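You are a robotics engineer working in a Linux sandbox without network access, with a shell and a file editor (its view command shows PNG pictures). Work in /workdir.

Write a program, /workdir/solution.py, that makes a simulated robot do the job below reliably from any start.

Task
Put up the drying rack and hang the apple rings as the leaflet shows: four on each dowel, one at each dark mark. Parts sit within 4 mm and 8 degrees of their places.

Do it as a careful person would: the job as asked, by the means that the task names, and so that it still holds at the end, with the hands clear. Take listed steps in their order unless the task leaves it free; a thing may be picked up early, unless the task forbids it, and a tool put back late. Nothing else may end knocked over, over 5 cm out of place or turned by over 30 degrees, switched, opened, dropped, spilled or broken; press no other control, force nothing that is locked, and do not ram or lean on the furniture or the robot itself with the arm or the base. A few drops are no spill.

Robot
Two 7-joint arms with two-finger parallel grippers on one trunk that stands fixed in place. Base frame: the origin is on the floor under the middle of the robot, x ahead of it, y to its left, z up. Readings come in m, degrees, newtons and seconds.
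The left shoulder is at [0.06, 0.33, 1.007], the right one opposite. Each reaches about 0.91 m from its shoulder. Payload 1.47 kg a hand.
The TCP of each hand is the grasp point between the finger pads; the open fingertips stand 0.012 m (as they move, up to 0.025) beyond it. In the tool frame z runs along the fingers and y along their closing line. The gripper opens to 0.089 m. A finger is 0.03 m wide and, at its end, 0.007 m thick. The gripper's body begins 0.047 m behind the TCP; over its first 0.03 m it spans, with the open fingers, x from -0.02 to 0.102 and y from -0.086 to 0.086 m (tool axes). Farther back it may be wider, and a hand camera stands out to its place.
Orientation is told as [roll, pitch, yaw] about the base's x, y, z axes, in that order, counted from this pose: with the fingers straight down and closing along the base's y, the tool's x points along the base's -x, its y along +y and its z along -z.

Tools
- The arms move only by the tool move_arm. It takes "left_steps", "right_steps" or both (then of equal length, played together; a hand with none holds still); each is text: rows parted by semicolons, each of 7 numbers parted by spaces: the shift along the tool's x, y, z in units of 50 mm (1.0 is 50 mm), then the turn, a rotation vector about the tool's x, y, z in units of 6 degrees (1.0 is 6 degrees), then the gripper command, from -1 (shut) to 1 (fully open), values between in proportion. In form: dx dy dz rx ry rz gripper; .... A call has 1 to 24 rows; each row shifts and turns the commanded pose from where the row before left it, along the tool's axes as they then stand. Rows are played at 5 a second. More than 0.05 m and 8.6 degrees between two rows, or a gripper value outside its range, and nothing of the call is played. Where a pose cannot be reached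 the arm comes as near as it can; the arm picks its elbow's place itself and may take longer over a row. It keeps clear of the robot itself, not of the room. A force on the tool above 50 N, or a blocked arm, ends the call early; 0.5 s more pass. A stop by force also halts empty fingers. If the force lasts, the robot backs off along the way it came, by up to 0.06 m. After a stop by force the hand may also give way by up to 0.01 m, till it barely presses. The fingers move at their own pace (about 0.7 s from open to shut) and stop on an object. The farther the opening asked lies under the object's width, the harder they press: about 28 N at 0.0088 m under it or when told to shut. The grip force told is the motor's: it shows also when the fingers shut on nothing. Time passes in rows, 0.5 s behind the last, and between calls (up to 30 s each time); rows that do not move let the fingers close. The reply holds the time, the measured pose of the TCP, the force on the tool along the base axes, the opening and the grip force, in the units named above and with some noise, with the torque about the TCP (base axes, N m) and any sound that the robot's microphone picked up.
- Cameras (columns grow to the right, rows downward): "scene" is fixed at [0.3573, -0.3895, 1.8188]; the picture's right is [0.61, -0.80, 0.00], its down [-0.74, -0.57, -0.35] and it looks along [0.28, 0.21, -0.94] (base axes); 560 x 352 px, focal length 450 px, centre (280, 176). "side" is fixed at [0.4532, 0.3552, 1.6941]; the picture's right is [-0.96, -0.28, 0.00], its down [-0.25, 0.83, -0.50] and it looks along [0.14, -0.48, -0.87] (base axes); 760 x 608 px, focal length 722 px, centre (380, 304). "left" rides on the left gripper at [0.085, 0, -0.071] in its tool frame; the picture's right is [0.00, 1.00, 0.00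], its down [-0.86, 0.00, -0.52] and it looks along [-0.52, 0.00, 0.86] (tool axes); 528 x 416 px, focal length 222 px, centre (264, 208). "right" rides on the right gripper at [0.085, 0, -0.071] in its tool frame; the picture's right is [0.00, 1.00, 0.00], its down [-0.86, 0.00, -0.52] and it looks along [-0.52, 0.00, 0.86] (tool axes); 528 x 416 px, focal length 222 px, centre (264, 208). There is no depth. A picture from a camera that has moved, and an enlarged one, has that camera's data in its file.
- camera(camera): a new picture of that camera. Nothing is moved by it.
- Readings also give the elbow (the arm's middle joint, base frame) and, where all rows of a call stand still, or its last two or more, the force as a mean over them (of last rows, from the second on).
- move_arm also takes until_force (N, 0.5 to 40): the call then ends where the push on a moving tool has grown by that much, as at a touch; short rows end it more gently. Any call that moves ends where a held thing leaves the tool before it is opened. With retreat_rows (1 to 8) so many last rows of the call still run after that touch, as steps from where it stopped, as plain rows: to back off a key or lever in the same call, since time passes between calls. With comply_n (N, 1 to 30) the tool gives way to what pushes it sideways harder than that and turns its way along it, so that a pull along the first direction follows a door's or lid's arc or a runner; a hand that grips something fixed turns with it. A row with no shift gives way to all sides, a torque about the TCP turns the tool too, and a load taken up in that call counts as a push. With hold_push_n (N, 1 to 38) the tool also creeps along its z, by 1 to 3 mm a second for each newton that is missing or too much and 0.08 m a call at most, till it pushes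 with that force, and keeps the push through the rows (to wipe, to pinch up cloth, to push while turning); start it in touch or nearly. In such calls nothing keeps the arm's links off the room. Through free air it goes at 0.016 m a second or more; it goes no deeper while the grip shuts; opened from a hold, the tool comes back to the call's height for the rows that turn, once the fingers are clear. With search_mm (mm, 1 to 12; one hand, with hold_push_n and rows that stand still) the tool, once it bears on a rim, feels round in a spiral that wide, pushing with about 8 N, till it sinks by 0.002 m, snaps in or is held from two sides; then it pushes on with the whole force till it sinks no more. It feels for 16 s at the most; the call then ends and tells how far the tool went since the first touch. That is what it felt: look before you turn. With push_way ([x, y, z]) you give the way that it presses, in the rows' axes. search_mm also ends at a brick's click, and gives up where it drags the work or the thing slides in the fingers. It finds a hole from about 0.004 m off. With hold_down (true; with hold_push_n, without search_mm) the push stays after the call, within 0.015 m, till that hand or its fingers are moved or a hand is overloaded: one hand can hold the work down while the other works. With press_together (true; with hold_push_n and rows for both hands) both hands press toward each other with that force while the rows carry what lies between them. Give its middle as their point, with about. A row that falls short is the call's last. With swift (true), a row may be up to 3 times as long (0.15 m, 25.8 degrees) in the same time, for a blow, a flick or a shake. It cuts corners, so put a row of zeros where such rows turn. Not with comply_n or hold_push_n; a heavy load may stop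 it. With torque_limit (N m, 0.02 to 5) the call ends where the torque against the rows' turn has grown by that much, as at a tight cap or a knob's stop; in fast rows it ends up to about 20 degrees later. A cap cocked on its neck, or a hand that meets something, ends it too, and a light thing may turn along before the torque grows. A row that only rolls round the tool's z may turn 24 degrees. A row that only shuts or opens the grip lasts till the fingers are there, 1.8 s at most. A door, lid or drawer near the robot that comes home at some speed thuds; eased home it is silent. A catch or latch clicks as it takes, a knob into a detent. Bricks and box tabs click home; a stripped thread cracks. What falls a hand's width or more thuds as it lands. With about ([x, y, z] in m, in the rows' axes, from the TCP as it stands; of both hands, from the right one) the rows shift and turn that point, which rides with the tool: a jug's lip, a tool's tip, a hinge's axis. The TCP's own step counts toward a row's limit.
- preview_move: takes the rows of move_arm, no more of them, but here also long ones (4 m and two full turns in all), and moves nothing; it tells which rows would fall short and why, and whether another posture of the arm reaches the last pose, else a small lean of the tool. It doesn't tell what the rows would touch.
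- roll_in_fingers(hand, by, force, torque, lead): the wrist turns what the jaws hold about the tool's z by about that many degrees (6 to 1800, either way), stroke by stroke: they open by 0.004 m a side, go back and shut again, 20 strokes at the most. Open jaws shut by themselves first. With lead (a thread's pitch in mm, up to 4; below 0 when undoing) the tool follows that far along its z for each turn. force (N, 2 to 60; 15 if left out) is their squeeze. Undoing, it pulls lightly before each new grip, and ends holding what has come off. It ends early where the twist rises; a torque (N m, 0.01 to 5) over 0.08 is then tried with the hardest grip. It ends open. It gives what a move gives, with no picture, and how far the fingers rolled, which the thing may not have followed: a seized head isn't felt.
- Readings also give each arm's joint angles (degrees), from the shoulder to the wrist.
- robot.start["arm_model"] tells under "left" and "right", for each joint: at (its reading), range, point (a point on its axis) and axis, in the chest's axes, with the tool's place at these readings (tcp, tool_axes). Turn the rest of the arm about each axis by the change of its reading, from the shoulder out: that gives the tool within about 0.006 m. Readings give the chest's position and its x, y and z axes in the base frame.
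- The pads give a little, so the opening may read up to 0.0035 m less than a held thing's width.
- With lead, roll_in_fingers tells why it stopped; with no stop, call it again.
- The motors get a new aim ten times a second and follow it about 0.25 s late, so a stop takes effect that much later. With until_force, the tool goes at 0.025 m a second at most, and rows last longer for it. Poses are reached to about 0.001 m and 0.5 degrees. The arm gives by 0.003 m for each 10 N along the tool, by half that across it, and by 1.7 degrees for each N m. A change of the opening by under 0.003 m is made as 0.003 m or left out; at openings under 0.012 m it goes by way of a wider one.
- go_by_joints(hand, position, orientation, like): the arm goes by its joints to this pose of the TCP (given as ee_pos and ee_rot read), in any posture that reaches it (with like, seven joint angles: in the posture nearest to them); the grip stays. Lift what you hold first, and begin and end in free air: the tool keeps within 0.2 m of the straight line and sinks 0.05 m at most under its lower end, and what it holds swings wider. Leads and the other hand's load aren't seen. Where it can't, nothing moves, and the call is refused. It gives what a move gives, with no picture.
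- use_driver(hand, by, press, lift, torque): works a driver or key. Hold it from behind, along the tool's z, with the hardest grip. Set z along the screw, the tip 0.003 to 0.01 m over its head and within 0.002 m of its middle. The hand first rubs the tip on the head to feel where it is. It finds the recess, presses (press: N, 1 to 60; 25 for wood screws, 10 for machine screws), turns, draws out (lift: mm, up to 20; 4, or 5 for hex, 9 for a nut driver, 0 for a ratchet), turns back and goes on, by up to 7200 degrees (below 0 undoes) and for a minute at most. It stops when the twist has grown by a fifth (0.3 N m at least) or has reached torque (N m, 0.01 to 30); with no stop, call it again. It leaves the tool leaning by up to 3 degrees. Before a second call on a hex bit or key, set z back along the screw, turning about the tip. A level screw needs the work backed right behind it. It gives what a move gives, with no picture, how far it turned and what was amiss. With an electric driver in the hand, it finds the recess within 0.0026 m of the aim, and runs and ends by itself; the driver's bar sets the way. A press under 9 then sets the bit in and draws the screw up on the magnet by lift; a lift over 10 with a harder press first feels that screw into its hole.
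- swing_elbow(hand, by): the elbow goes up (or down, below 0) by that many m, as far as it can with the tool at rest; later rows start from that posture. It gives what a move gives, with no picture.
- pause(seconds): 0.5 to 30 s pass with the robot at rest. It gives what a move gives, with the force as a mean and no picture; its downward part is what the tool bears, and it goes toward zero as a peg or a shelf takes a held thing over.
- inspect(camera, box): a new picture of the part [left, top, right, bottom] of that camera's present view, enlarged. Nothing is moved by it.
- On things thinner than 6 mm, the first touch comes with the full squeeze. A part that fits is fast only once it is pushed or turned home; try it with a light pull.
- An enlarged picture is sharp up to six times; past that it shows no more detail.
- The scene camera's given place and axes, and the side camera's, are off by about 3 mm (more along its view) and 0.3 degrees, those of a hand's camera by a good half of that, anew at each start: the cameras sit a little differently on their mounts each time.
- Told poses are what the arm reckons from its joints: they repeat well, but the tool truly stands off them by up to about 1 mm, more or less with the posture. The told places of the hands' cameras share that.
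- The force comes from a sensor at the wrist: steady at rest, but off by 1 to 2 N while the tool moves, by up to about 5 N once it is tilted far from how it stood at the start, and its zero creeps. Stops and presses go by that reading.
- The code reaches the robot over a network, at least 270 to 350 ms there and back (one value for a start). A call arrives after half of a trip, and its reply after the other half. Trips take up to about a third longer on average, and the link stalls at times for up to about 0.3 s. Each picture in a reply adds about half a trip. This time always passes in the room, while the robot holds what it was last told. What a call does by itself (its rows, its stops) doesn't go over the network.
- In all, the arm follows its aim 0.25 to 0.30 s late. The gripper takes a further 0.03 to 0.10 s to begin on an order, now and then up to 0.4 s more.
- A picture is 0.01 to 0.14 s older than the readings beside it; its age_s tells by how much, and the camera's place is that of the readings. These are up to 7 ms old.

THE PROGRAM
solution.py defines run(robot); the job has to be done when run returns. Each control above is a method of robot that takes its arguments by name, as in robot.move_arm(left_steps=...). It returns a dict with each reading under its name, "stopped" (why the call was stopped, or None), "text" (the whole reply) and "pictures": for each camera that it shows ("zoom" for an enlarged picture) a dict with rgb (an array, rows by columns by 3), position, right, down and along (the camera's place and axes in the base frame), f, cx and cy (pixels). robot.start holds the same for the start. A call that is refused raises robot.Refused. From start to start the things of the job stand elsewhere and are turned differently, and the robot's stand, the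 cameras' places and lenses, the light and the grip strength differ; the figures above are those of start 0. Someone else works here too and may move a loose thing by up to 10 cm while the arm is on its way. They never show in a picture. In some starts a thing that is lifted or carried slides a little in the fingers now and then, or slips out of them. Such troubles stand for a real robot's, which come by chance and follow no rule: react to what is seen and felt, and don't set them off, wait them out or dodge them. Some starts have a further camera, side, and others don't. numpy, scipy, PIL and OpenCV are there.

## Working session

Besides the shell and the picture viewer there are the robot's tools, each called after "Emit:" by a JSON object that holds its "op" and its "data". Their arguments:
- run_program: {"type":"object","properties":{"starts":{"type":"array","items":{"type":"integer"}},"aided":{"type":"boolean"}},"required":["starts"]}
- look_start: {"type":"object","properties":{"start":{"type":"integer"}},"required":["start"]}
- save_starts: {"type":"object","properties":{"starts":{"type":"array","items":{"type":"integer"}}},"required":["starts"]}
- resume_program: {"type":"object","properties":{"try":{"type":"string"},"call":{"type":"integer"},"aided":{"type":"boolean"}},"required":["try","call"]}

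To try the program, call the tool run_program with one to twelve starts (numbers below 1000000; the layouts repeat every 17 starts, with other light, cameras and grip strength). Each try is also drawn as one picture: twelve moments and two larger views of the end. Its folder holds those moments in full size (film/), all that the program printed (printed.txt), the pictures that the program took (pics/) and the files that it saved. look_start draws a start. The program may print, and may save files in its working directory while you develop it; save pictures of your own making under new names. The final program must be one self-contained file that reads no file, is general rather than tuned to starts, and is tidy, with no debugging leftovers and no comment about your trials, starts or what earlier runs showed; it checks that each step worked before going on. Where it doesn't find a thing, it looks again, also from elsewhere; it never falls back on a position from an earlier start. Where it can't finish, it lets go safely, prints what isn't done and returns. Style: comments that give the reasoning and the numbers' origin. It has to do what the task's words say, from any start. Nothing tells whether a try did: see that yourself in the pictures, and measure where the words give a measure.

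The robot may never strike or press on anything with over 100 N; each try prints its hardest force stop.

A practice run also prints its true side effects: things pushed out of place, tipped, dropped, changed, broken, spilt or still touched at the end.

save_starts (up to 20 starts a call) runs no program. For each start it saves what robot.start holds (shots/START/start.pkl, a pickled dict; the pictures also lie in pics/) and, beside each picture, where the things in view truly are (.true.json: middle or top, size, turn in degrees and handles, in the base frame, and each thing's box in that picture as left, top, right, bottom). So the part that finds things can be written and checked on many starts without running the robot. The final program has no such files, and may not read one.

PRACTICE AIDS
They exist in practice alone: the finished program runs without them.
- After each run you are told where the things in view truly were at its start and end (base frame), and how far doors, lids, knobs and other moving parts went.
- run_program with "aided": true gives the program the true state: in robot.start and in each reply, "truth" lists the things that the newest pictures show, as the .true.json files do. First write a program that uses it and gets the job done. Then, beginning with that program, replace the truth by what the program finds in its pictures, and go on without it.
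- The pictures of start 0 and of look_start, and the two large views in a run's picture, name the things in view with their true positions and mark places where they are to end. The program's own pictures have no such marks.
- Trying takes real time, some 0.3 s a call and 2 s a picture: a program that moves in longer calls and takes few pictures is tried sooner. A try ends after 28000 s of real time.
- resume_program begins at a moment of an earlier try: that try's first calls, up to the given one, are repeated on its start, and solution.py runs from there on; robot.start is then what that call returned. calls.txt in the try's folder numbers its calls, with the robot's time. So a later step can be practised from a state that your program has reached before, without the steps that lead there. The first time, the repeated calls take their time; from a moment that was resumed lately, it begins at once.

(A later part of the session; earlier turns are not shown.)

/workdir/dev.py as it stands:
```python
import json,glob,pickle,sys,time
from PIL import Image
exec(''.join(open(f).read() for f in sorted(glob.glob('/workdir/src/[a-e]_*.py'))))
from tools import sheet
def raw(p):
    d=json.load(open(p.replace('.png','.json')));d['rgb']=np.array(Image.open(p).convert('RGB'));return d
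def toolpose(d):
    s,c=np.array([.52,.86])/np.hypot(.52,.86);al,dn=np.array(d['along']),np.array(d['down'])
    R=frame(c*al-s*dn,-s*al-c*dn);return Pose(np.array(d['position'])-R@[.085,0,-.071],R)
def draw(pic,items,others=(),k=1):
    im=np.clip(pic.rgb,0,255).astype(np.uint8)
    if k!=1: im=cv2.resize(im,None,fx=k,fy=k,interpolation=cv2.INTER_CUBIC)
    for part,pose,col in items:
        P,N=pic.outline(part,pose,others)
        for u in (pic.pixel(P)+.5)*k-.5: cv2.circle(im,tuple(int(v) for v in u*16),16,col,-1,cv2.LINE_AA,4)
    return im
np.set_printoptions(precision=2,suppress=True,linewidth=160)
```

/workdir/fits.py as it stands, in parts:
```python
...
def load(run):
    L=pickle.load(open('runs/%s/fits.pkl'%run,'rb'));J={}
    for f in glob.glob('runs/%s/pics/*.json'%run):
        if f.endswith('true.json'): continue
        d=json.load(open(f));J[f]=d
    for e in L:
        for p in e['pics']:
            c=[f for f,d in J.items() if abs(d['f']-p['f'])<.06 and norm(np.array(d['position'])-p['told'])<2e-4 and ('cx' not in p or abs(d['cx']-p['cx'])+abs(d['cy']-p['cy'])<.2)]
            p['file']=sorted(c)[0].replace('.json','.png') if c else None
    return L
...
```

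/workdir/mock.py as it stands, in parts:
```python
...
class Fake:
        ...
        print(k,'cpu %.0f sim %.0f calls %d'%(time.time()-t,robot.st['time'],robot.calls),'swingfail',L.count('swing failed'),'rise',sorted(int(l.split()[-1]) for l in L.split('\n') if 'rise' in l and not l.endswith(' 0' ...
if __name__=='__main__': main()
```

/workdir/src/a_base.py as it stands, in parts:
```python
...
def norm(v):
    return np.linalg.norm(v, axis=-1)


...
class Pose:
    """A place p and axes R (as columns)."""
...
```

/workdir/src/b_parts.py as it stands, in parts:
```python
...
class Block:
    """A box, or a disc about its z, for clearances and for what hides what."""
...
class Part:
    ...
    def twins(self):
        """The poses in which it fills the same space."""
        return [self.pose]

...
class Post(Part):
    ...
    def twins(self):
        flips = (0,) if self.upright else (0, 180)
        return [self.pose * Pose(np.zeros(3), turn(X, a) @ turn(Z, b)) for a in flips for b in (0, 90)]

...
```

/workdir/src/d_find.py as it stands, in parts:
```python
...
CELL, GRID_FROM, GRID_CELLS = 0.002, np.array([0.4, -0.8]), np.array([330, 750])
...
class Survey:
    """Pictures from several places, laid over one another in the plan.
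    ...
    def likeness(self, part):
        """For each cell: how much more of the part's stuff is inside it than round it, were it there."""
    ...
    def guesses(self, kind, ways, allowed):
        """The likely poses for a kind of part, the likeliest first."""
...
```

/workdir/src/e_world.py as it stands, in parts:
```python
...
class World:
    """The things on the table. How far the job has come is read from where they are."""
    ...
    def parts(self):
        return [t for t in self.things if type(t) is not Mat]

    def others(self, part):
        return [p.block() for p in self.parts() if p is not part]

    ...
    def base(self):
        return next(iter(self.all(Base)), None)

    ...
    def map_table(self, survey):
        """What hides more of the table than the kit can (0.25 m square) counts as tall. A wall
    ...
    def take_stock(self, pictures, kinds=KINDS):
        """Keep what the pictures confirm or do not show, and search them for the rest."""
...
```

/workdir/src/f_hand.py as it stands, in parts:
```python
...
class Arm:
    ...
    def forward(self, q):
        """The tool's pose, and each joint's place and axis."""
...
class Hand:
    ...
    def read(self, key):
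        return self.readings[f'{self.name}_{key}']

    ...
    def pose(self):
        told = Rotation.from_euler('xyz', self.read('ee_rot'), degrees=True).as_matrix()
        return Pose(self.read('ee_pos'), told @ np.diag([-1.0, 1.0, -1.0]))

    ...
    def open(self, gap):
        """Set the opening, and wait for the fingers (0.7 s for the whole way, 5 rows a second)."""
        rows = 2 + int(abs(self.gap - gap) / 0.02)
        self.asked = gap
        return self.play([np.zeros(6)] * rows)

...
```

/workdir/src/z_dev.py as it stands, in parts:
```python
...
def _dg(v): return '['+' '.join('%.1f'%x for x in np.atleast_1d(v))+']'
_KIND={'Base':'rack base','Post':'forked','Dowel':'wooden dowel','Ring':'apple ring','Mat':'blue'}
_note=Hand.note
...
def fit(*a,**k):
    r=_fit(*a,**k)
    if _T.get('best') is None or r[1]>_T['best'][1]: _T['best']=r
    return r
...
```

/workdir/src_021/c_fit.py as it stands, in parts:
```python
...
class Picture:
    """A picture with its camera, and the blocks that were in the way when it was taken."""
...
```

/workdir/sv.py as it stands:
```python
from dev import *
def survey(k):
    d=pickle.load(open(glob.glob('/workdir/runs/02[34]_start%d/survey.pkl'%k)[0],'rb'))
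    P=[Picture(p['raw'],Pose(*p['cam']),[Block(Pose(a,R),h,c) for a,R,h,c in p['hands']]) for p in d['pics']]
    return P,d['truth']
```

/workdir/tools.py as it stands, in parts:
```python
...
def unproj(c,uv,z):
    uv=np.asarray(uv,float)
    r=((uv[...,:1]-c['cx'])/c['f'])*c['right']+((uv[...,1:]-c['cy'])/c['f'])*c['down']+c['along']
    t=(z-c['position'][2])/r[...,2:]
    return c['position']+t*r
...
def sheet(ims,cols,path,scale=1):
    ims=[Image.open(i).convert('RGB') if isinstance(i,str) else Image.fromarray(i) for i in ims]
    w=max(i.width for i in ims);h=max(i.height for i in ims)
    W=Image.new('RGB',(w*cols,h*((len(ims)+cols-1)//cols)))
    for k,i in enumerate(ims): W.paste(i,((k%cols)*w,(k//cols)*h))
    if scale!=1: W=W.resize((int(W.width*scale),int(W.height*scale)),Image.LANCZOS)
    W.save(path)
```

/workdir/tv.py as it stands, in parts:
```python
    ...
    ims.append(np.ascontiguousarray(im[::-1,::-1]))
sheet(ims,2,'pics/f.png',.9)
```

View /workdir/runs/025_start55/film.png

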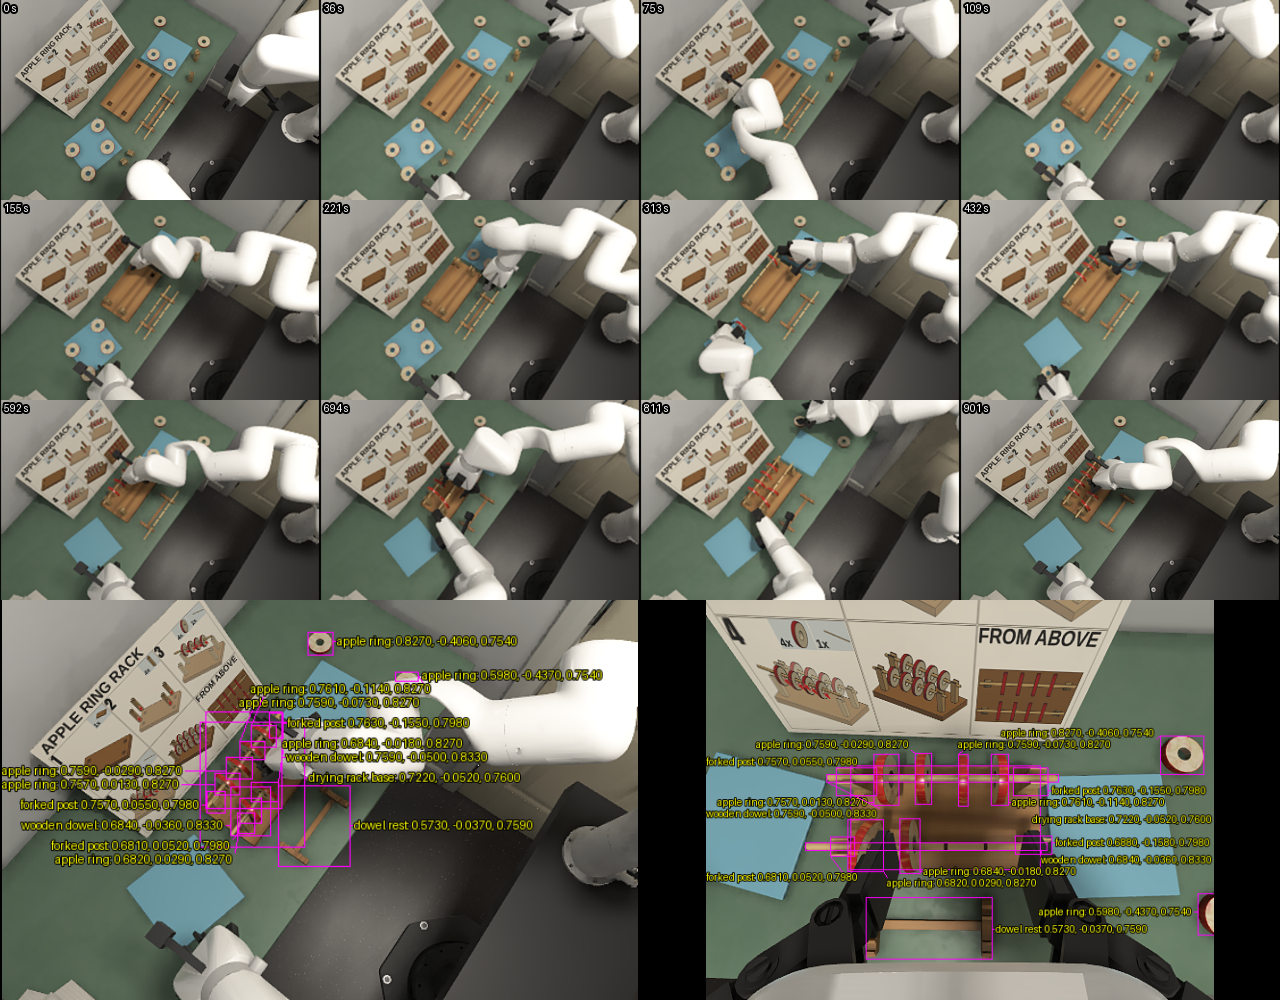

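```bash
cd /workdir; cat > stock.py <<'E'
from dev import *
NAME={Base:'rack base',Mat:'blue',Post:'forked',Dowel:'wooden dowel',Ring:'apple'}
_J={}
def files(run):
    if run not in _J: _J[run]={f:json.load(open(f)) for f in glob.glob('runs/%s/pics/*.json'%run) if not f.endswith('true.json')}
    return _J[run]
def pic(run,p,after=''):
    c=sorted(f for f,d in files(run).items() if abs(d['f']-p['f'])<.06 and norm(np.array(d['position'])-p['told'])<1.5e-4 and abs(d['cx']-p['cx'])+abs(d['cy']-p['cy'])<.2 and f>after)
    P=Picture(raw(c[0].replace('.json','.png')),Pose(p['eye'],p['axes'].T),[Block(Pose(a,R),h,d) for a,R,h,d in p['hands']]);P.file=c[0];return P
def stock(run,n):
    S=pickle.load(open('runs/%s/stock.pkl'%run,'rb'));after='';prev=[]
    for s in S[:n+1]:
        same=prev and len(s['pics'])>len(prev) and norm(s['pics'][0]['eye']-prev[0]['eye'])==0
        if not same: P=[]
        for p in s['pics'][len(P):]:
            P.append(pic(run,p,after));after=P[-1].file
        prev=s['pics']
    w=World();w.bare=s['bare'].copy()
    for k,p,R,c in s['things']:
        t=globals()[k](Pose(p,R));t.carried=c;w.things.append(t)
    if w.base: w.middle=w.base.pose.p
    T=list({(t['name'],tuple(t['centre'])):t for t in s['truth'] if 'centre' in t}.values())
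    return w,P,T
if __name__=='__main__':
    w,P,T=stock(sys.argv[1],int(sys.argv[2]))
    if len(sys.argv)>3: w.take_stock(P)
    sheet([draw(p,[(t,t.pose,(255,0,0)) for t in w.parts()]) if len(sys.argv)>3 else p.rgb.clip(0,255).astype(np.uint8) for p in P[:9]],3,'pics/f.png',1)
E
python stock.py 025_start53 1
```

```text
(no output)
```

View /workdir/pics/f.png

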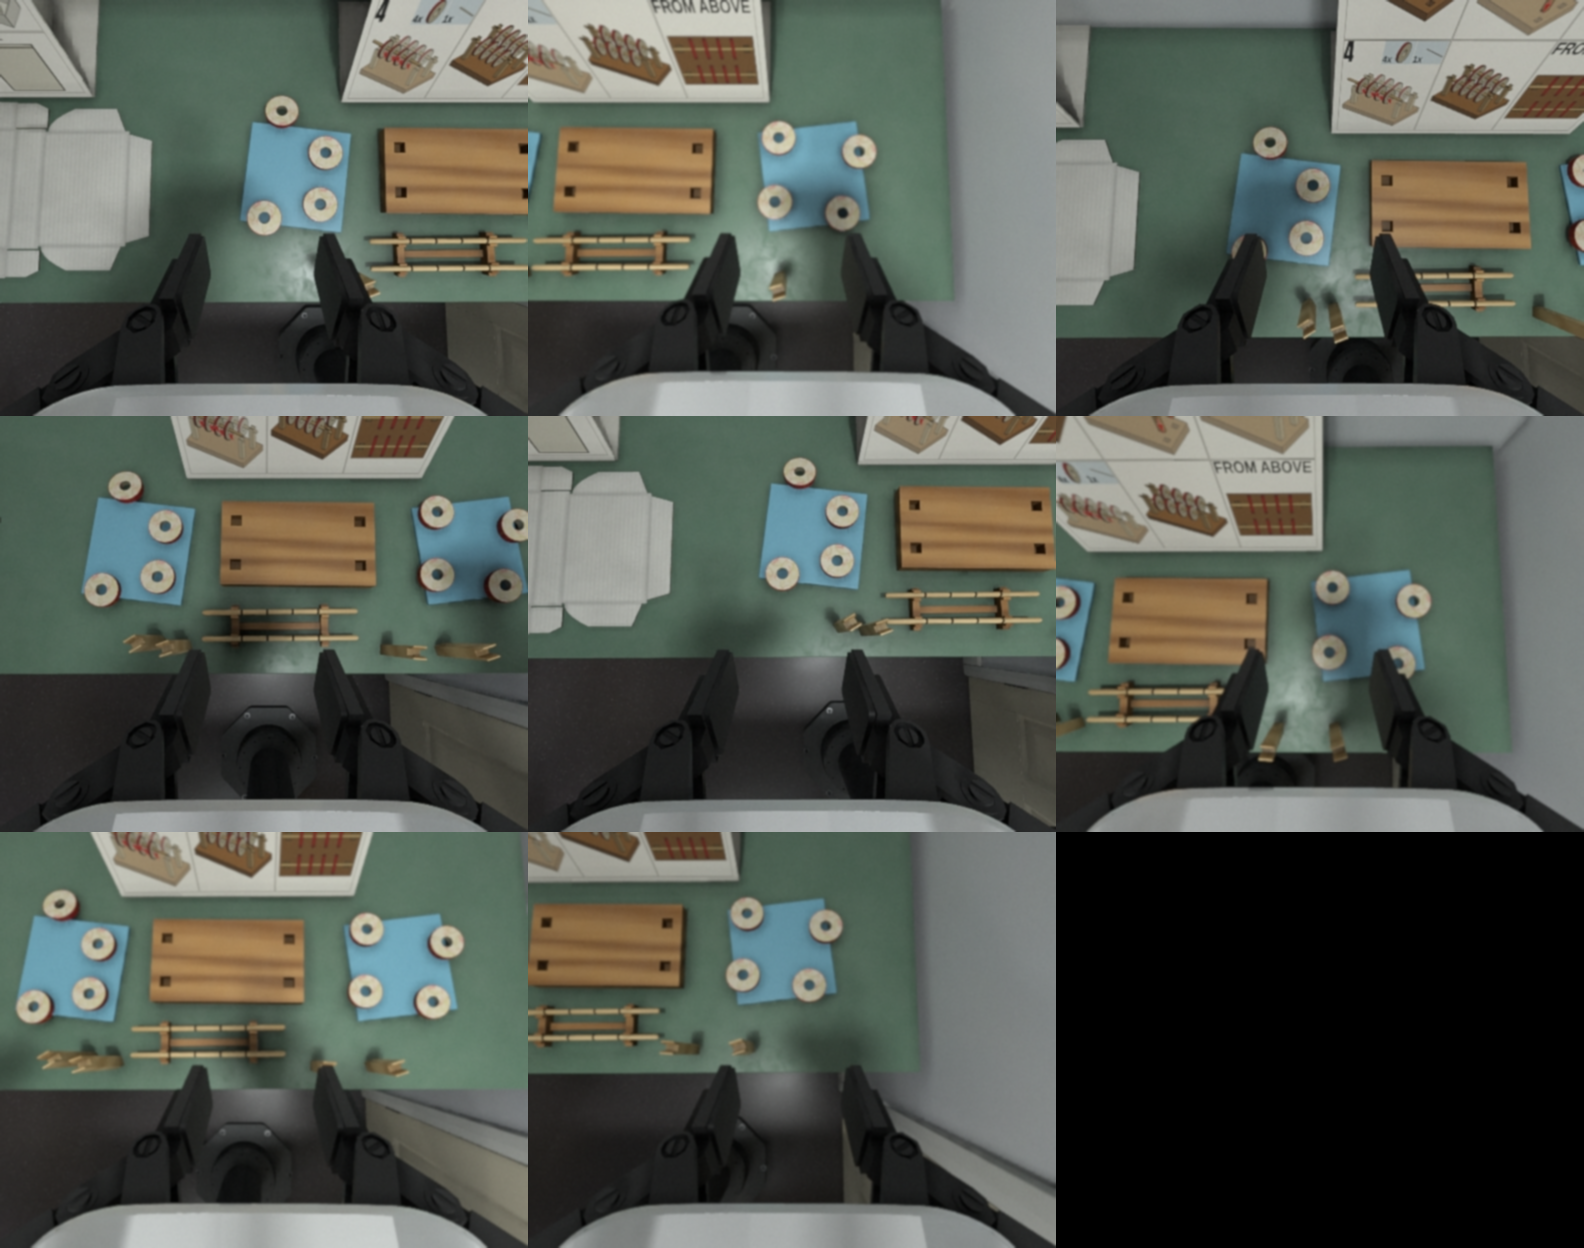

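```bash
cd /workdir; cat > s3.py <<'E'
from stock import *
import sv
def cands(w,P,T,tag):
    S=Survey(P);w.map_table(S);known=w.things;
    for kind in (Post,Dowel,Ring):
        tt=[t for t in T if NAME[kind] in t['name']]
        for gi,ways in enumerate(w.ways(kind)):
            ways=list(ways);out=[]
            if len(ways)>40 and 'all' not in sys.argv: continue
            for g in list(S.guesses(kind,ways,w.table))[:8]:
                th=kind(g);c=np.rint((g.p[:2]-GRID_FROM)/CELL).astype(int);like=S.likeness(kind(Pose(g.p*Z,g.R)))[tuple(c)]
                same=[k for k in known if type(k) is kind and norm(k.pose.p-g.p)<.01]
                w.things=[k for k in known if k not in same]
                pose,sup,n=max((fit(kind(x),P,th.play,.005,w.others(th)) for x in th.twins()),key=lambda f:f[1])
                e=min(norm(pose.p-t['centre']) for t in tt)
                out.append('%s%.2f/%.2f'%('' if e<.005 else '~' if e<.015 else 'x',like,sup))
            w.things=known
            print(tag,kind.__name__,gi,*out)
for a in sys.argv[1:]:
    if a=='all': continue
    r,n=a.split(':');w,P,T=stock('025_start'+r,int(n));cands(w,P,T,a)
E
(python s3.py 53:1 52:1 52:2 52:3 > pics/a.txt & python s3.py 51:3 54:2 55:4 56:2 > pics/b.txt; wait); cat pics/a.txt pics/b.txt
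```

```text
53:1 Post 0 0.53/0.41 0.48/0.53 0.46/0.62 0.46/0.45
53:1 Post 1 0.51/0.40 0.45/0.49 0.45/0.46 0.44/0.62
53:1 Dowel 1
53:1 Ring 0 0.71/0.88 0.67/0.86 0.67/0.89 0.66/0.81 0.65/0.88 0.64/0.72 0.63/0.81 0.62/0.79
52:1 Post 0 0.52/0.60 0.50/0.60 0.46/0.54 0.43/0.53
52:1 Post 1 0.50/0.60 0.47/0.61 0.46/0.55 0.41/0.53
52:1 Dowel 1
52:1 Ring 0 0.75/0.78 0.68/0.68 0.66/0.82 0.66/0.86 0.65/0.86 0.64/0.83 0.64/0.79 0.54/0.73
52:2 Post 0 0.54/0.62
52:2 Post 1 0.51/0.62
52:2 Dowel 1
52:2 Ring 0 0.74/0.79 0.68/0.83 0.66/0.82 0.66/0.83 0.64/0.76 0.63/0.77 0.62/0.85 0.53/0.74
52:2 Ring 1
52:3 Post 0
52:3 Post 1
52:3 Dowel 1
52:3 Ring 0 0.74/0.73 0.66/0.79 0.65/0.84 0.65/0.78 0.64/0.83 0.63/0.75 0.63/0.74 0.51/0.72
52:3 Ring 1
51:3 Post 0
51:3 Post 1
51:3 Dowel 1
51:3 Ring 0 0.74/0.93 0.72/0.83 0.68/0.88 0.66/0.84 0.66/0.83 0.66/0.75 0.63/0.83 0.62/0.83
51:3 Ring 1
54:2 Post 0 0.33/0.52
54:2 Post 1 0.33/0.50
54:2 Dowel 1
54:2 Ring 0 0.48/0.57 0.47/0.98 0.30/0.55
54:2 Ring 1
55:4 Post 0
55:4 Post 1
55:4 Dowel 1
55:4 Ring 0 0.65/0.84 0.62/0.92
55:4 Ring 1
56:2 Post 0 0.32/0.53 x0.31/0.24 x0.30/0.46
56:2 Post 1 0.32/0.51
56:2 Dowel 1 x0.33/0.39 x0.31/0.36 x0.31/0.33
56:2 Ring 0 ~0.57/0.63 0.49/0.50
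56:2 Ring 1
```

```bash
cd /workdir; python stock.py 025_start52 3
```

```text
(no output)
```

View /workdir/pics/f.png

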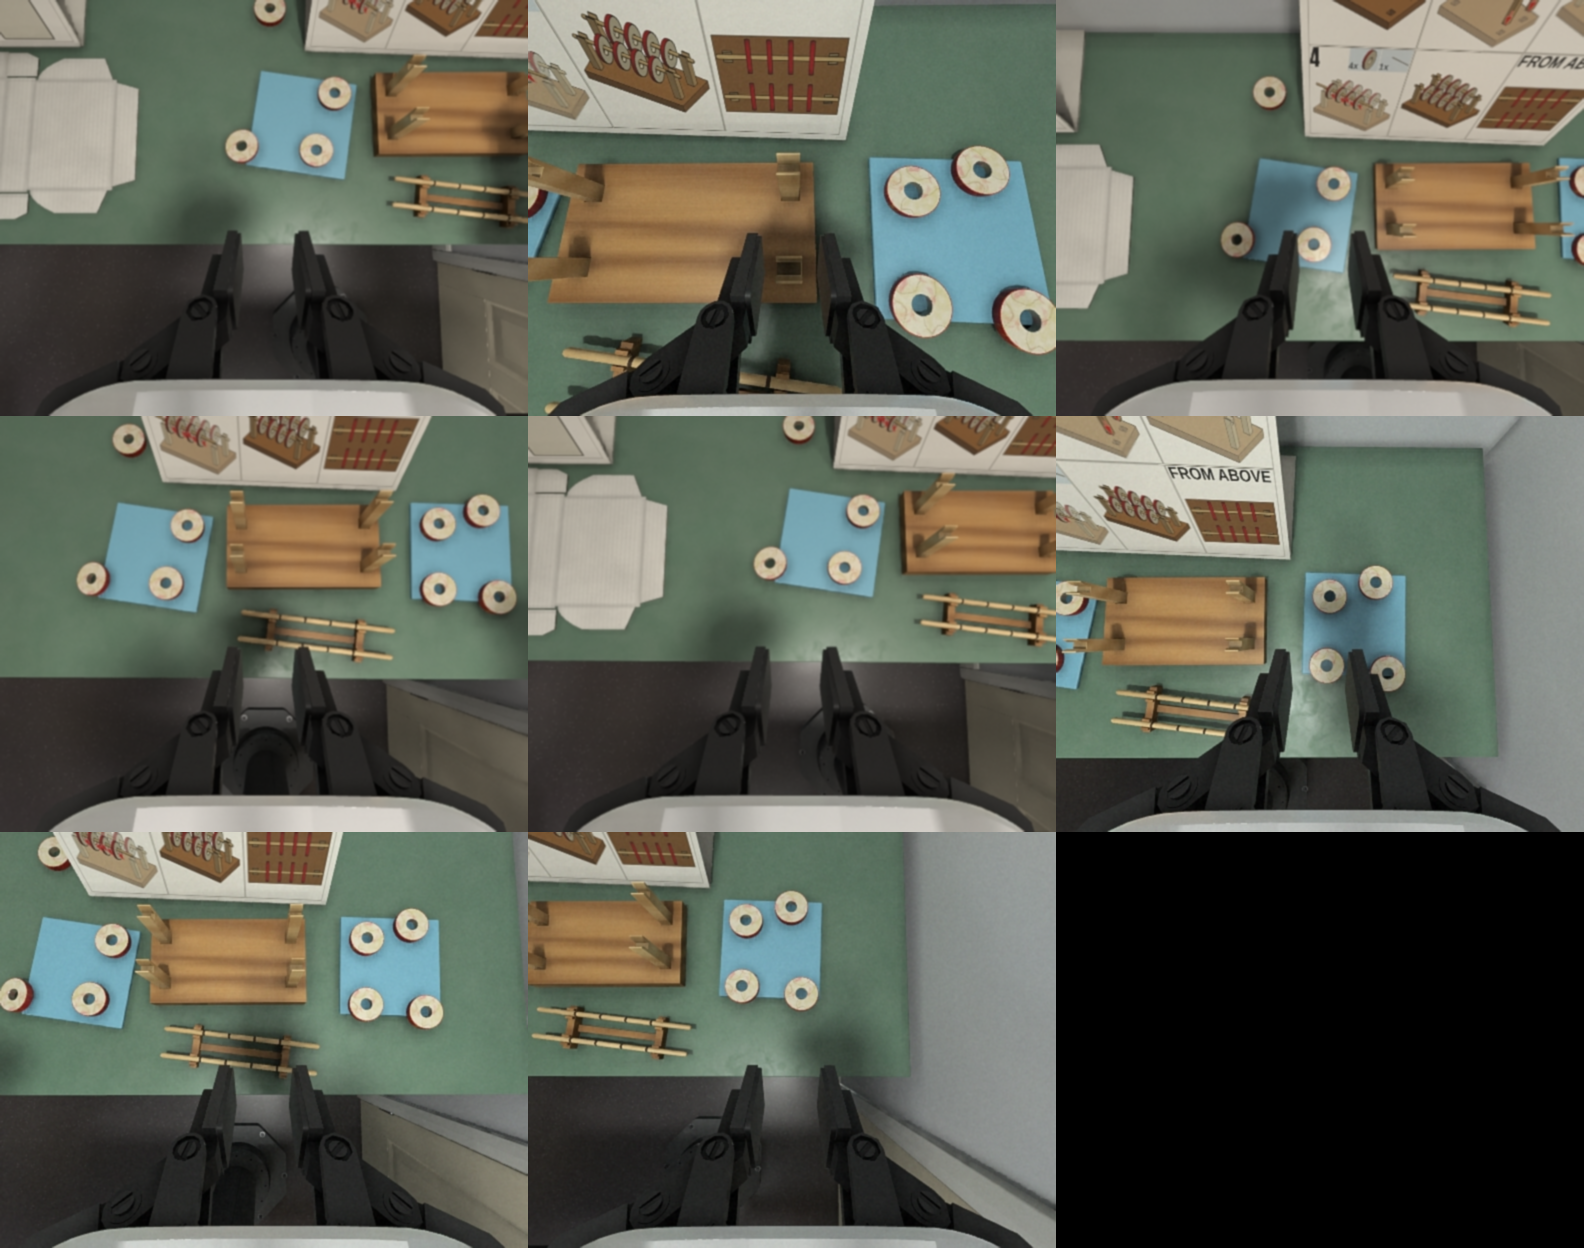

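```bash
cd /workdir; awk '$2>742 && $2<754' runs/025_start55/calls.txt; awk '$2>100 && $2<130' runs/025_start51/calls.txt; cat > solution.py <<'E'
import numpy as np
def run(robot):
    s=robot.start
    print(s['text'][:900])
    r=robot.camera(camera='scene');r=robot.camera(camera='right')
E
```

```text
456 742.5 s inspect
457 743.9 s move_arm
458 745.4 s move_arm
459 747.4 s move_arm
460 751.0 s go_by_joints
461 752.4 s move_arm
65 100.3 s inspect
66 101.8 s move_arm
67 103.5 s move_arm
68 121.8 s move_arm
69 123.7 s move_arm
70 125.5 s move_arm
71 127.0 s move_arm
```

Emit:
{"op": "resume_program", "data": {"try": "025_start51", "call": 68}}

```text
start 51: the program ran to its end; ended at 123 s after 2 calls; force stops 0; side effects: ar post1 is still touched; picture: runs/026_start51/film.png
truly, at the start (base frame, m): drying rack base middle [0.724, -0.151, 0.76], turned -91.0 degrees; forked post middle [0.556, 0.164, 0.793], turned -115.0 degrees; forked post middle [0.563, 0.091, 0.793], turned -80.0 degrees; forked post middle [0.573, -0.338, 0.793], turned -98.0 degrees; forked post middle [0.554, -0.383, 0.793], turned -68.0 degrees; wooden dowel middle [0.564, -0.121, 0.768], turned -87.0 degrees; apple ring middle [0.646, 0.199, 0.76], turned -86.0 degrees; apple ring middle [0.643, 0.067, 0.76], turned -61.0 degrees; apple ring middle [0.814, 0.162, 0.758], turned -103.0 degrees; apple ring middle [0.756, 0.072, 0.76], turned -90.0 degrees; wooden dowel middle [0.608, -0.119, 0.768], turned -87.0 degrees; apple ring middle [0.644, -0.404, 0.76], turned -86.0 degrees; apple ring middle [0.627, -0.545, 0.759], turned 53.0 degrees; apple ring middle [0.75, -0.375, 0.76], turned 108.0 degrees; apple ring middle [0.731, -0.515, 0.76], turned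 143.0 degrees; dowel rest middle [0.586, -0.12, 0.759], turned -87.0 degrees
truly, at the end (base frame, m): drying rack base middle [0.725, -0.151, 0.76], turned -90.0 degrees; forked post middle [0.688, -0.046, 0.799], turned -91.0 degrees; forked post middle [0.763, -0.046, 0.798], turned -90.0 degrees; forked post middle [0.573, -0.338, 0.793], turned -98.0 degrees; forked post middle [0.554, -0.383, 0.793], turned -68.0 degrees; wooden dowel middle [0.564, -0.121, 0.768], turned -87.0 degrees; apple ring middle [0.646, 0.199, 0.76], turned -86.0 degrees; apple ring middle [0.643, 0.067, 0.76], turned -61.0 degrees; apple ring middle [0.814, 0.162, 0.758], turned -103.0 degrees; apple ring middle [0.756, 0.072, 0.76], turned -90.0 degrees; wooden dowel middle [0.608, -0.119, 0.768], turned -87.0 degrees; apple ring middle [0.644, -0.404, 0.76], turned -86.0 degrees; apple ring middle [0.627, -0.545, 0.759], turned 53.0 degrees; apple ring middle [0.75, -0.375, 0.76], turned 108.0 degrees; apple ring middle [0.731, -0.515, 0.76], turned 143.0 degrees; dowel rest middle [0.586, -0.12, 0.759], turned -87.0 degrees
truly, parts that move: white tart box lid flap turns from 90 (shut) to 0 (open) degrees: 0 at the start, 0 to 0 on the way, 0 at the end
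time: 121.8
left_ee_pos: [0.6816, -0.0449, 0.8379]
left_ee_rot: [0.6, 43.0, 179.1]
left_ft_force: [-2.5, -0.3, 8.7]
left_mean force: [-0.91, 0.0, 7.94]
left_torque: [-0.02, 0.17, 0.0]
left_finger_gap: 0.018
left_grasp_force: 27.6
left_joint angles: [67.2, 51.0, -40.3, 95.9, 3.6, 8.1, 43.6]
left_elbow: [0.189, 0.11, 1.1601]
right_ee_pos: [0.5047, -0.4198, 1.0303]
right_ee_rot: [0.1, 34.9, -179.8]
right_ft_force: [-0.1, -0.4, -0.6]
right_mean force: [-0.21, -0.58, -0.57]
right_torque: [0.05, -0.05, 0.05]
right_finger_gap: 0.058
right_grasp_force: 0.0
right_joint angles: [-9.6, -26.4, -3.4, 145.7, 13.1, 27.1, -23.1]
right_elbow: [-0.023, -0.3189, 1.2928]
left joints allow a turn about the tool's z of: [260.0, -170.0]
the left tool went since the first touch: [0.0005, 0.0007, -0.001]
chest position: [-0.0003, 0.0, 1.007]
chest axes: [[1.0, 0.0, 0.0002], [0.0, 1.0, 0.0], [-0.0002, 0.0, 1.0]]
```

Emit:
{"op": "resume_program", "data": {"try": "025_start55", "call": 460}}

```text
start 55: the program ran to its end; ended at 752 s after 2 calls; force stops 0; side effects: ar dowel1 is still touched; picture: runs/027_start55/film.png
truly, at the start (base frame, m): drying rack base middle [0.722, -0.052, 0.76], turned -88.0 degrees; forked post middle [0.551, 0.205, 0.793], turned -111.0 degrees; forked post middle [0.55, 0.164, 0.793], turned -82.0 degrees; forked post middle [0.542, -0.241, 0.793], turned -60.0 degrees; forked post middle [0.578, -0.337, 0.793], turned -108.0 degrees; wooden dowel middle [0.55, -0.037, 0.768], turned -89.0 degrees; apple ring middle [0.645, 0.326, 0.76], turned 79.0 degrees; apple ring middle [0.649, 0.201, 0.76], turned -103.0 degrees; apple ring middle [0.757, 0.294, 0.76], turned 20.0 degrees; apple ring middle [0.738, 0.156, 0.76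], turned 86.0 degrees; wooden dowel middle [0.594, -0.036, 0.768], turned -89.0 degrees; apple ring middle [0.657, -0.249, 0.76], turned -87.0 degrees; apple ring middle [0.598, -0.437, 0.754], turned -22.0 degrees; apple ring middle [0.746, -0.244, 0.76], turned -87.0 degrees; apple ring middle [0.827, -0.406, 0.754], turned -21.0 degrees; dowel rest middle [0.571, -0.037, 0.759], turned -89.0 degrees
truly, at the end (base frame, m): drying rack base middle [0.722, -0.052, 0.76], turned -88.0 degrees; forked post middle [0.681, 0.052, 0.798], turned -88.0 degrees; forked post middle [0.757, 0.055, 0.798], turned -88.0 degrees; forked post middle [0.763, -0.155, 0.798], turned -88.0 degrees; forked post middle [0.688, -0.158, 0.798], turned -88.0 degrees; wooden dowel middle [0.682, -0.038, 0.872], turned -88.0 degrees; apple ring middle [0.757, 0.013, 0.827], turned -178.0 degrees; apple ring middle [0.759, -0.073, 0.827], turned 2.0 degrees; apple ring middle [0.759, -0.029, 0.827], turned -178.0 degrees; apple ring middle [0.761, -0.114, 0.827], turned -178.0 degrees; wooden dowel middle [0.759, -0.05, 0.833], turned -88.0 degrees; apple ring middle [0.682, -0.019, 0.866], turned -173.0 degrees; apple ring middle [0.598, -0.437, 0.754], turned -22.0 degrees; apple ring middle [0.68, 0.028, 0.867], turned 165.0 degrees; apple ring middle [0.827, -0.406, 0.754], turned -21.0 degrees; dowel rest middle [0.573, -0.037, 0.759], turned -89.0 degrees
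time: 751.0
left_ee_pos: [0.6612, 0.0849, 0.878]
left_ee_rot: [-71.5, 7.0, 71.3]
left_ft_force: [0.5, -1.7, 0.3]
left_torque: [0.14, 0.13, 0.19]
left_finger_gap: 0.0081
left_grasp_force: 28.0
left_joint angles: [22.3, 40.5, 0.9, 124.9, 2.5, -57.1, -84.0]
left_elbow: [0.2731, 0.242, 1.1961]
right_ee_pos: [0.7963, -0.4033, 0.9584]
right_ee_rot: [0.5, 57.0, -163.8]
right_ft_force: [-0.2, 0.2, 0.4]
right_torque: [-0.09, 0.14, -0.04]
right_finger_gap: 0.0699
right_grasp_force: 0.1
right_joint angles: [-47.6, 43.1, 49.5, 101.5, 6.8, -3.6, -45.0]
right_elbow: [0.2411, -0.4689, 1.1979]
the right forearm leant on something, up to 8 N
chest position: [0.0002, 0.0003, 1.0067]
chest axes: [[1.0, -0.0001, 0.0], [0.0001, 1.0, -0.0002], [0.0, 0.0002, 1.0]]
```

```bash
cd /workdir; ls runs/027_start55/pics | tail -5; python - <<'E'
from dev import *
f=sorted(glob.glob('runs/027_start55/pics/*scene.png'))[-1];print(f)
a=np.array(Image.open(f).convert('RGB'));b=np.array(Image.open('shots/4/pics/'+[x for x in __import__('os').listdir('shots/4/pics') if x.endswith('scene.png')][0]).convert('RGB'))
sheet([a,b],2,'pics/f.png',1.4)
E
```

```text
514_scene.json
514_scene.png
515_right.json
515_right.png
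runs/027_start55/pics/514_scene.png
```

View /workdir/pics/f.png

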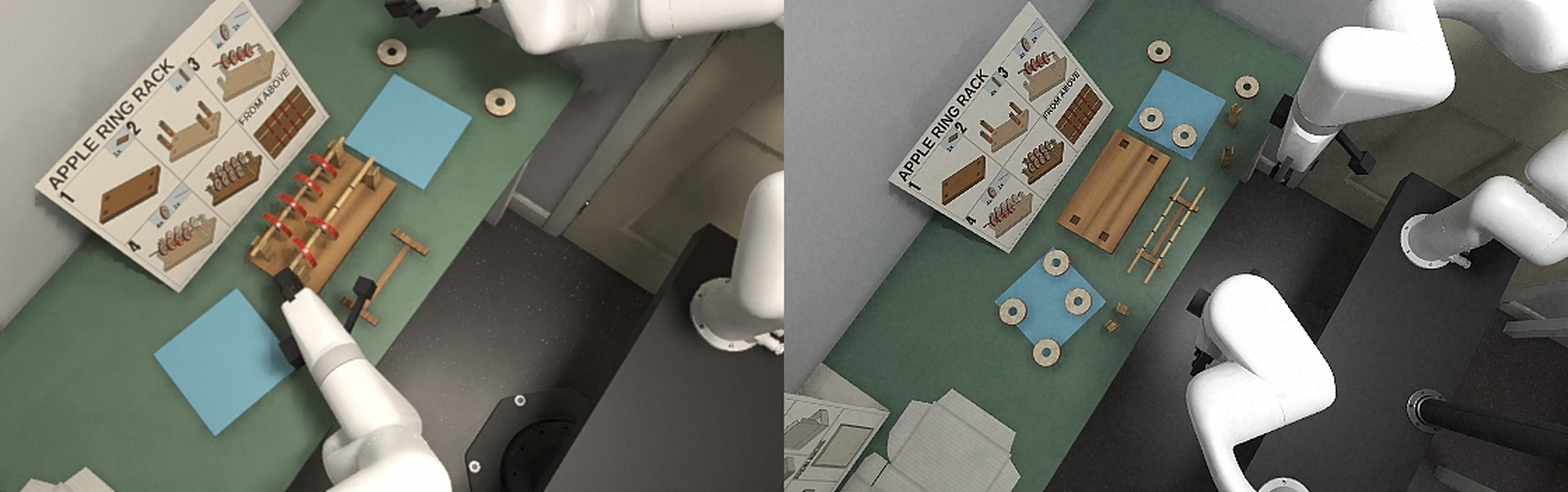

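```bash
cd /workdir; python - <<'E'
exec(open('mock.py').read().split("Hand.look=")[0])
np.set_printoptions(precision=3,suppress=True)
r=Fake(4);A=r.arm['right'];q=np.array([-47.6, 43.1, 49.5, 101.5, 6.8, -3.6, -45.0]);t,p,a=A.forward(q);print(p);print(a);print([p[4]-s*a[4] for s in (.1,.2,.3,.34)])
w=pickle.load(open('pics/world4.pkl','rb'));print(GRID_FROM[1]+CELL*np.argmax(w['tall'][0]>0))
from dev import raw
from tools import unproj
c=raw('runs/027_start55/pics/514_scene.png');c={k:np.array(v) if isinstance(v,list) else v for k,v in c.items()}
for n,uv in (('table corner',(583,78)),('wall foot',(515,205)),('frame foot outer',(548,235)),('frame foot inner',(562,233)),('door foot',(650,288))): print(n,unproj(c,np.array(uv)/1.4,.75 if 'table' in n else 0))
E
cat pics/mock8.txt | awk '$1>280' | head -30 | cut -c1-160
```

```text
[[ 0.06  -0.33   1.007]
 [ 0.06  -0.33   1.007]
 [ 0.195 -0.478  1.221]
 [ 0.241 -0.469  1.197]
 [ 0.554 -0.416  1.047]
 [ 0.554 -0.416  1.047]
 [ 0.675 -0.438  1.04 ]]
[[ 0.     0.     1.   ]
 [ 0.738  0.674  0.   ]
 [ 0.461 -0.505  0.73 ]
 [ 0.105  0.848  0.52 ]
 [ 0.772  0.26  -0.58 ]
 [ 0.179  0.787  0.59 ]
 [ 0.809  0.224 -0.544]]
[array([ 0.477, -0.442,  1.105]), array([ 0.4  , -0.468,  1.163]), array([ 0.323, -0.494,  1.221]), array([ 0.292, -0.504,  1.245])]
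-0.5780000000000001
table corner [ 0.5  -0.58  0.75]
wall foot [ 0.5  -0.61  0.  ]
frame foot outer [ 0.37 -0.59  0.  ]
frame foot inner [ 0.34 -0.62  0.  ]
door foot [ 0.04 -0.62  0.  ]
  287 > take_ring left 1 0.063
  287    choose cost 13.1 room 30.0 height 2.4 cpu 0.2 pick
  288   swing failed left [621.6 241.4 840.4] [17.4 39.0 2.7 77.1 34.9 42.7 87.0]
  292   swing failed left [621.6 241.4 840.4] [5.5 -19.3 1.3 140.5 -8.6 24.3 13.6]
  292 TROUBLE the left hand has no free way @ work_on_row take_ring pick travel
the left hand has no free way
  292 > recover
  294 > survey list
  305 > take_ring left 1 0.063
  305    choose cost 13.1 room 30.0 height 2.4 cpu 0.2 pick
  307   swing failed left [621.6 241.4 840.4] [6.1 -30.0 1.8 148.8 -8.1 26.7 14.0]
  311   swing failed left [621.6 241.4 840.4] [5.5 -19.3 1.3 140.5 -8.6 24.3 13.6]
  311 TROUBLE the left hand has no free way @ work_on_row take_ring pick travel
the left hand has no free way
  311 > recover
  312 > survey list
  324 > take_ring left 1 0.063
  324    choose cost 13.1 room 30.0 height 2.4 cpu 0.2 pick
  325   swing failed left [621.6 241.4 840.4] [6.1 -30.0 1.8 148.8 -8.1 26.7 14.0]
  329   swing failed left [621.6 241.4 840.4] [5.5 -19.3 1.3 140.5 -8.6 24.3 13.6]
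  329 TROUBLE the left hand has no free way @ work_on_row take_ring pick travel
the left hand has no free way
  329 > recover
  330 > survey list
  342 > take_ring left 1 0.063
  342    choose cost 13.1 room 30.0 height 2.4 cpu 0.2 pick
  343   swing failed left [621.6 241.4 840.4] [6.1 -30.0 1.8 148.8 -8.1 26.7 14.0]
  347   swing failed left [621.6 241.4 840.4] [5.5 -19.3 1.3 140.5 -8.6 24.3 13.6]
  347 TROUBLE the left hand has no free way @ work_on_row take_ring pick travel
the left hand has no free way
```

```bash
cd /workdir; grep -h "insert m\|find_base\|guarded False" runs/025_start55/log.txt | head -20 | cut -c1-150; grep -h "insert\|find_base\|guarded False" runs/021_start35/log.txt | head -8 | cut -c1-150;  python fits.py 025_start52:12,13,19 025_start55:3 021_start35:2,6
```

```text
   52   m2 insert m Post ok 0.87 51 moved [-0.3 -0.3 -0.3] 0.2 err [-1.4 -0.2 -1.2] true -88.0 1 axis [-0.5 -0.1 89.5]
   52   m3 find_base_again m Base ok 0.95 75 moved [0.4 -1.9 0.2] 0.1 err [-0.9 -0.5 0.2] true -88.0 0 axis [-1.8 88.2 0.0]
   58   guarded False went [0.3 0.1 -6.8] left [-0.1 0.0 -18.8] dF [-0.5 0.7 0.3] T [2.0 8.0 1.0] J [18.0 46.0 8.0 77.0 -31.0 34.0 46.0]
   60   m4 insert m Post ok 0.87 51 moved [-0.1 -0.0 -0.3] 0.0 err [-1.5 -0.7 -0.9] true -88.0 0 axis [0.3 -0.2 89.6]
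   60   m5 find_base_again m Base ok 0.82 77 moved [-0.5 -0.1 -0.1] 0.0 err [-1.4 -0.5 0.1] true -88.0 0 axis [-1.8 88.2 0.0]
   69   guarded False went [0.4 -0.3 -20.9] left [-0.4 0.3 -5.1] dF [0.0 0.3 0.9] T [6.0 9.0 3.0] J [18.0 48.0 8.0 78.0 -31.0 33.0 47.0]
   73   m6 insert m Post ok 0.72 64 moved [-0.0 0.1 -0.7] 0.3 err [-1.9 -0.3 -1.6] true -88.0 0 axis [0.3 0.1 89.7]
   92   m9 insert m Post ok 0.89 50 moved [0.0 0.2 -0.3] 0.2 err [-0.7 -0.0 -0.8] true -88.0 0 axis [0.1 0.2 89.8]
   92   m10 find_base_again m Base ok 0.89 28 moved [0.8 0.5 -0.1] 0.4 err [-0.6 -0.0 -0.0] true -88.0 0 axis [-2.2 87.8 0.0]
  102   guarded False went [0.9 0.8 -20.5] left [-0.3 -0.2 -5.6] dF [-0.1 -0.2 0.8] T [2.0 6.0 4.0] J [45.0 36.0 -21.0 101.0 -6.0 21.0 38.0]
  105   m11 insert m Post ok 0.71 63 moved [0.0 0.2 -0.4] 0.5 err [-1.7 -0.4 -0.4] true -88.0 0 axis [0.5 0.0 89.5]
  130   m14 insert m Post ok 0.86 50 moved [-0.1 0.1 0.6] 0.5 err [-0.1 0.5 -0.3] true -87.0 0 axis [-0.4 0.2 89.6]
  130   m15 find_base_again m Base ok 0.79 74 moved [0.7 1.1 0.9] 0.6 err [0.1 1.1 0.9] true -88.0 0 axis [-1.6 88.4 0.0]
  139   guarded False went [0.3 0.0 -7.1] left [-0.3 0.1 -18.6] dF [-0.6 0.6 0.3] T [-4.0 4.0 -2.0] J [34.0 43.0 -23.0 89.0 16.0 25.0 6.0]
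  140   m16 insert m Post ok 0.88 49 moved [0.0 -0.0 0.1] 0.0 err [-1.2 1.6 0.3] true -88.0 0 axis [-0.0 0.2 89.8]
  140   m17 find_base_again m Base ok 0.69 75 moved [-0.4 0.7 0.5] 0.2 err [-0.3 1.7 1.4] true -88.0 0 axis [-1.8 88.2 0.0]
  149   guarded False went [0.7 0.2 -7.5] left [-0.6 -0.1 -18.5] dF [0.0 0.0 -0.1] T [-8.0 5.0 -3.0] J [34.0 43.0 -23.0 88.0 16.0 25.0 6.0]
  198   m20 insert m Post ok 0.89 50 moved [0.0 0.2 0.5] 0.6 err [-0.7 0.6 -0.4] true -88.0 0 axis [-0.6 -0.0 89.4]
  198   m21 find_base_again m Base ok 0.81 31 moved [1.6 -0.7 -0.4] 0.2 err [0.4 0.4 1.1] true -88.0 0 axis [-1.8 88.2 0.0]
  208   guarded False went [0.4 0.4 -20.4] left [-0.2 -0.8 -5.6] dF [-0.3 -0.5 0.2] T [-7.0 2.0 -1.0] J [7.0 30.0 8.0 108.0 -33.0 18.0 41.0]
   45 > insert left 1 1
   50   m1 insert Post ok 0.87 50 moved [-0.1 -0.0 -0.2] 0.4 err [-0.2 0.8 -0.4] true -91.0 0 axis [-0.3 -0.1 89.7]
   50   m2 find_base_again Base ok 0.81 45 moved [-0.1 1.1 0.3] 0.4 err [-0.1 1.1 0.3] true -90.0 0 axis [-0.4 89.6 0.0]
   62   m3 insert Post ok 0.66 64 moved [-0.3 0.0 -0.1] 0.2 err [-0.2 1.4 -0.8] true -90.0 0 axis [-0.0 -0.2 89.8]
   76 > insert left -1 1
   80   m5 insert Post ok 0.87 55 moved [0.8 0.6 -1.0] 0.5 err [0.1 0.8 0.9] true -90.0 0 axis [-0.1 0.1 89.9]
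   80   m6 find_base_again Base ok 0.87 28 moved [0.5 -0.3 -0.1] 0.3 err [0.4 0.8 0.2] true -90.0 0 axis [-0.7 89.3 0.0]
   88   m7 insert Post ok 0.76 68 moved [0.1 0.7 0.0] 0.5 err [-0.8 1.0 0.3] true -89.0 0 axis [-0.1 -0.2 89.8]
```

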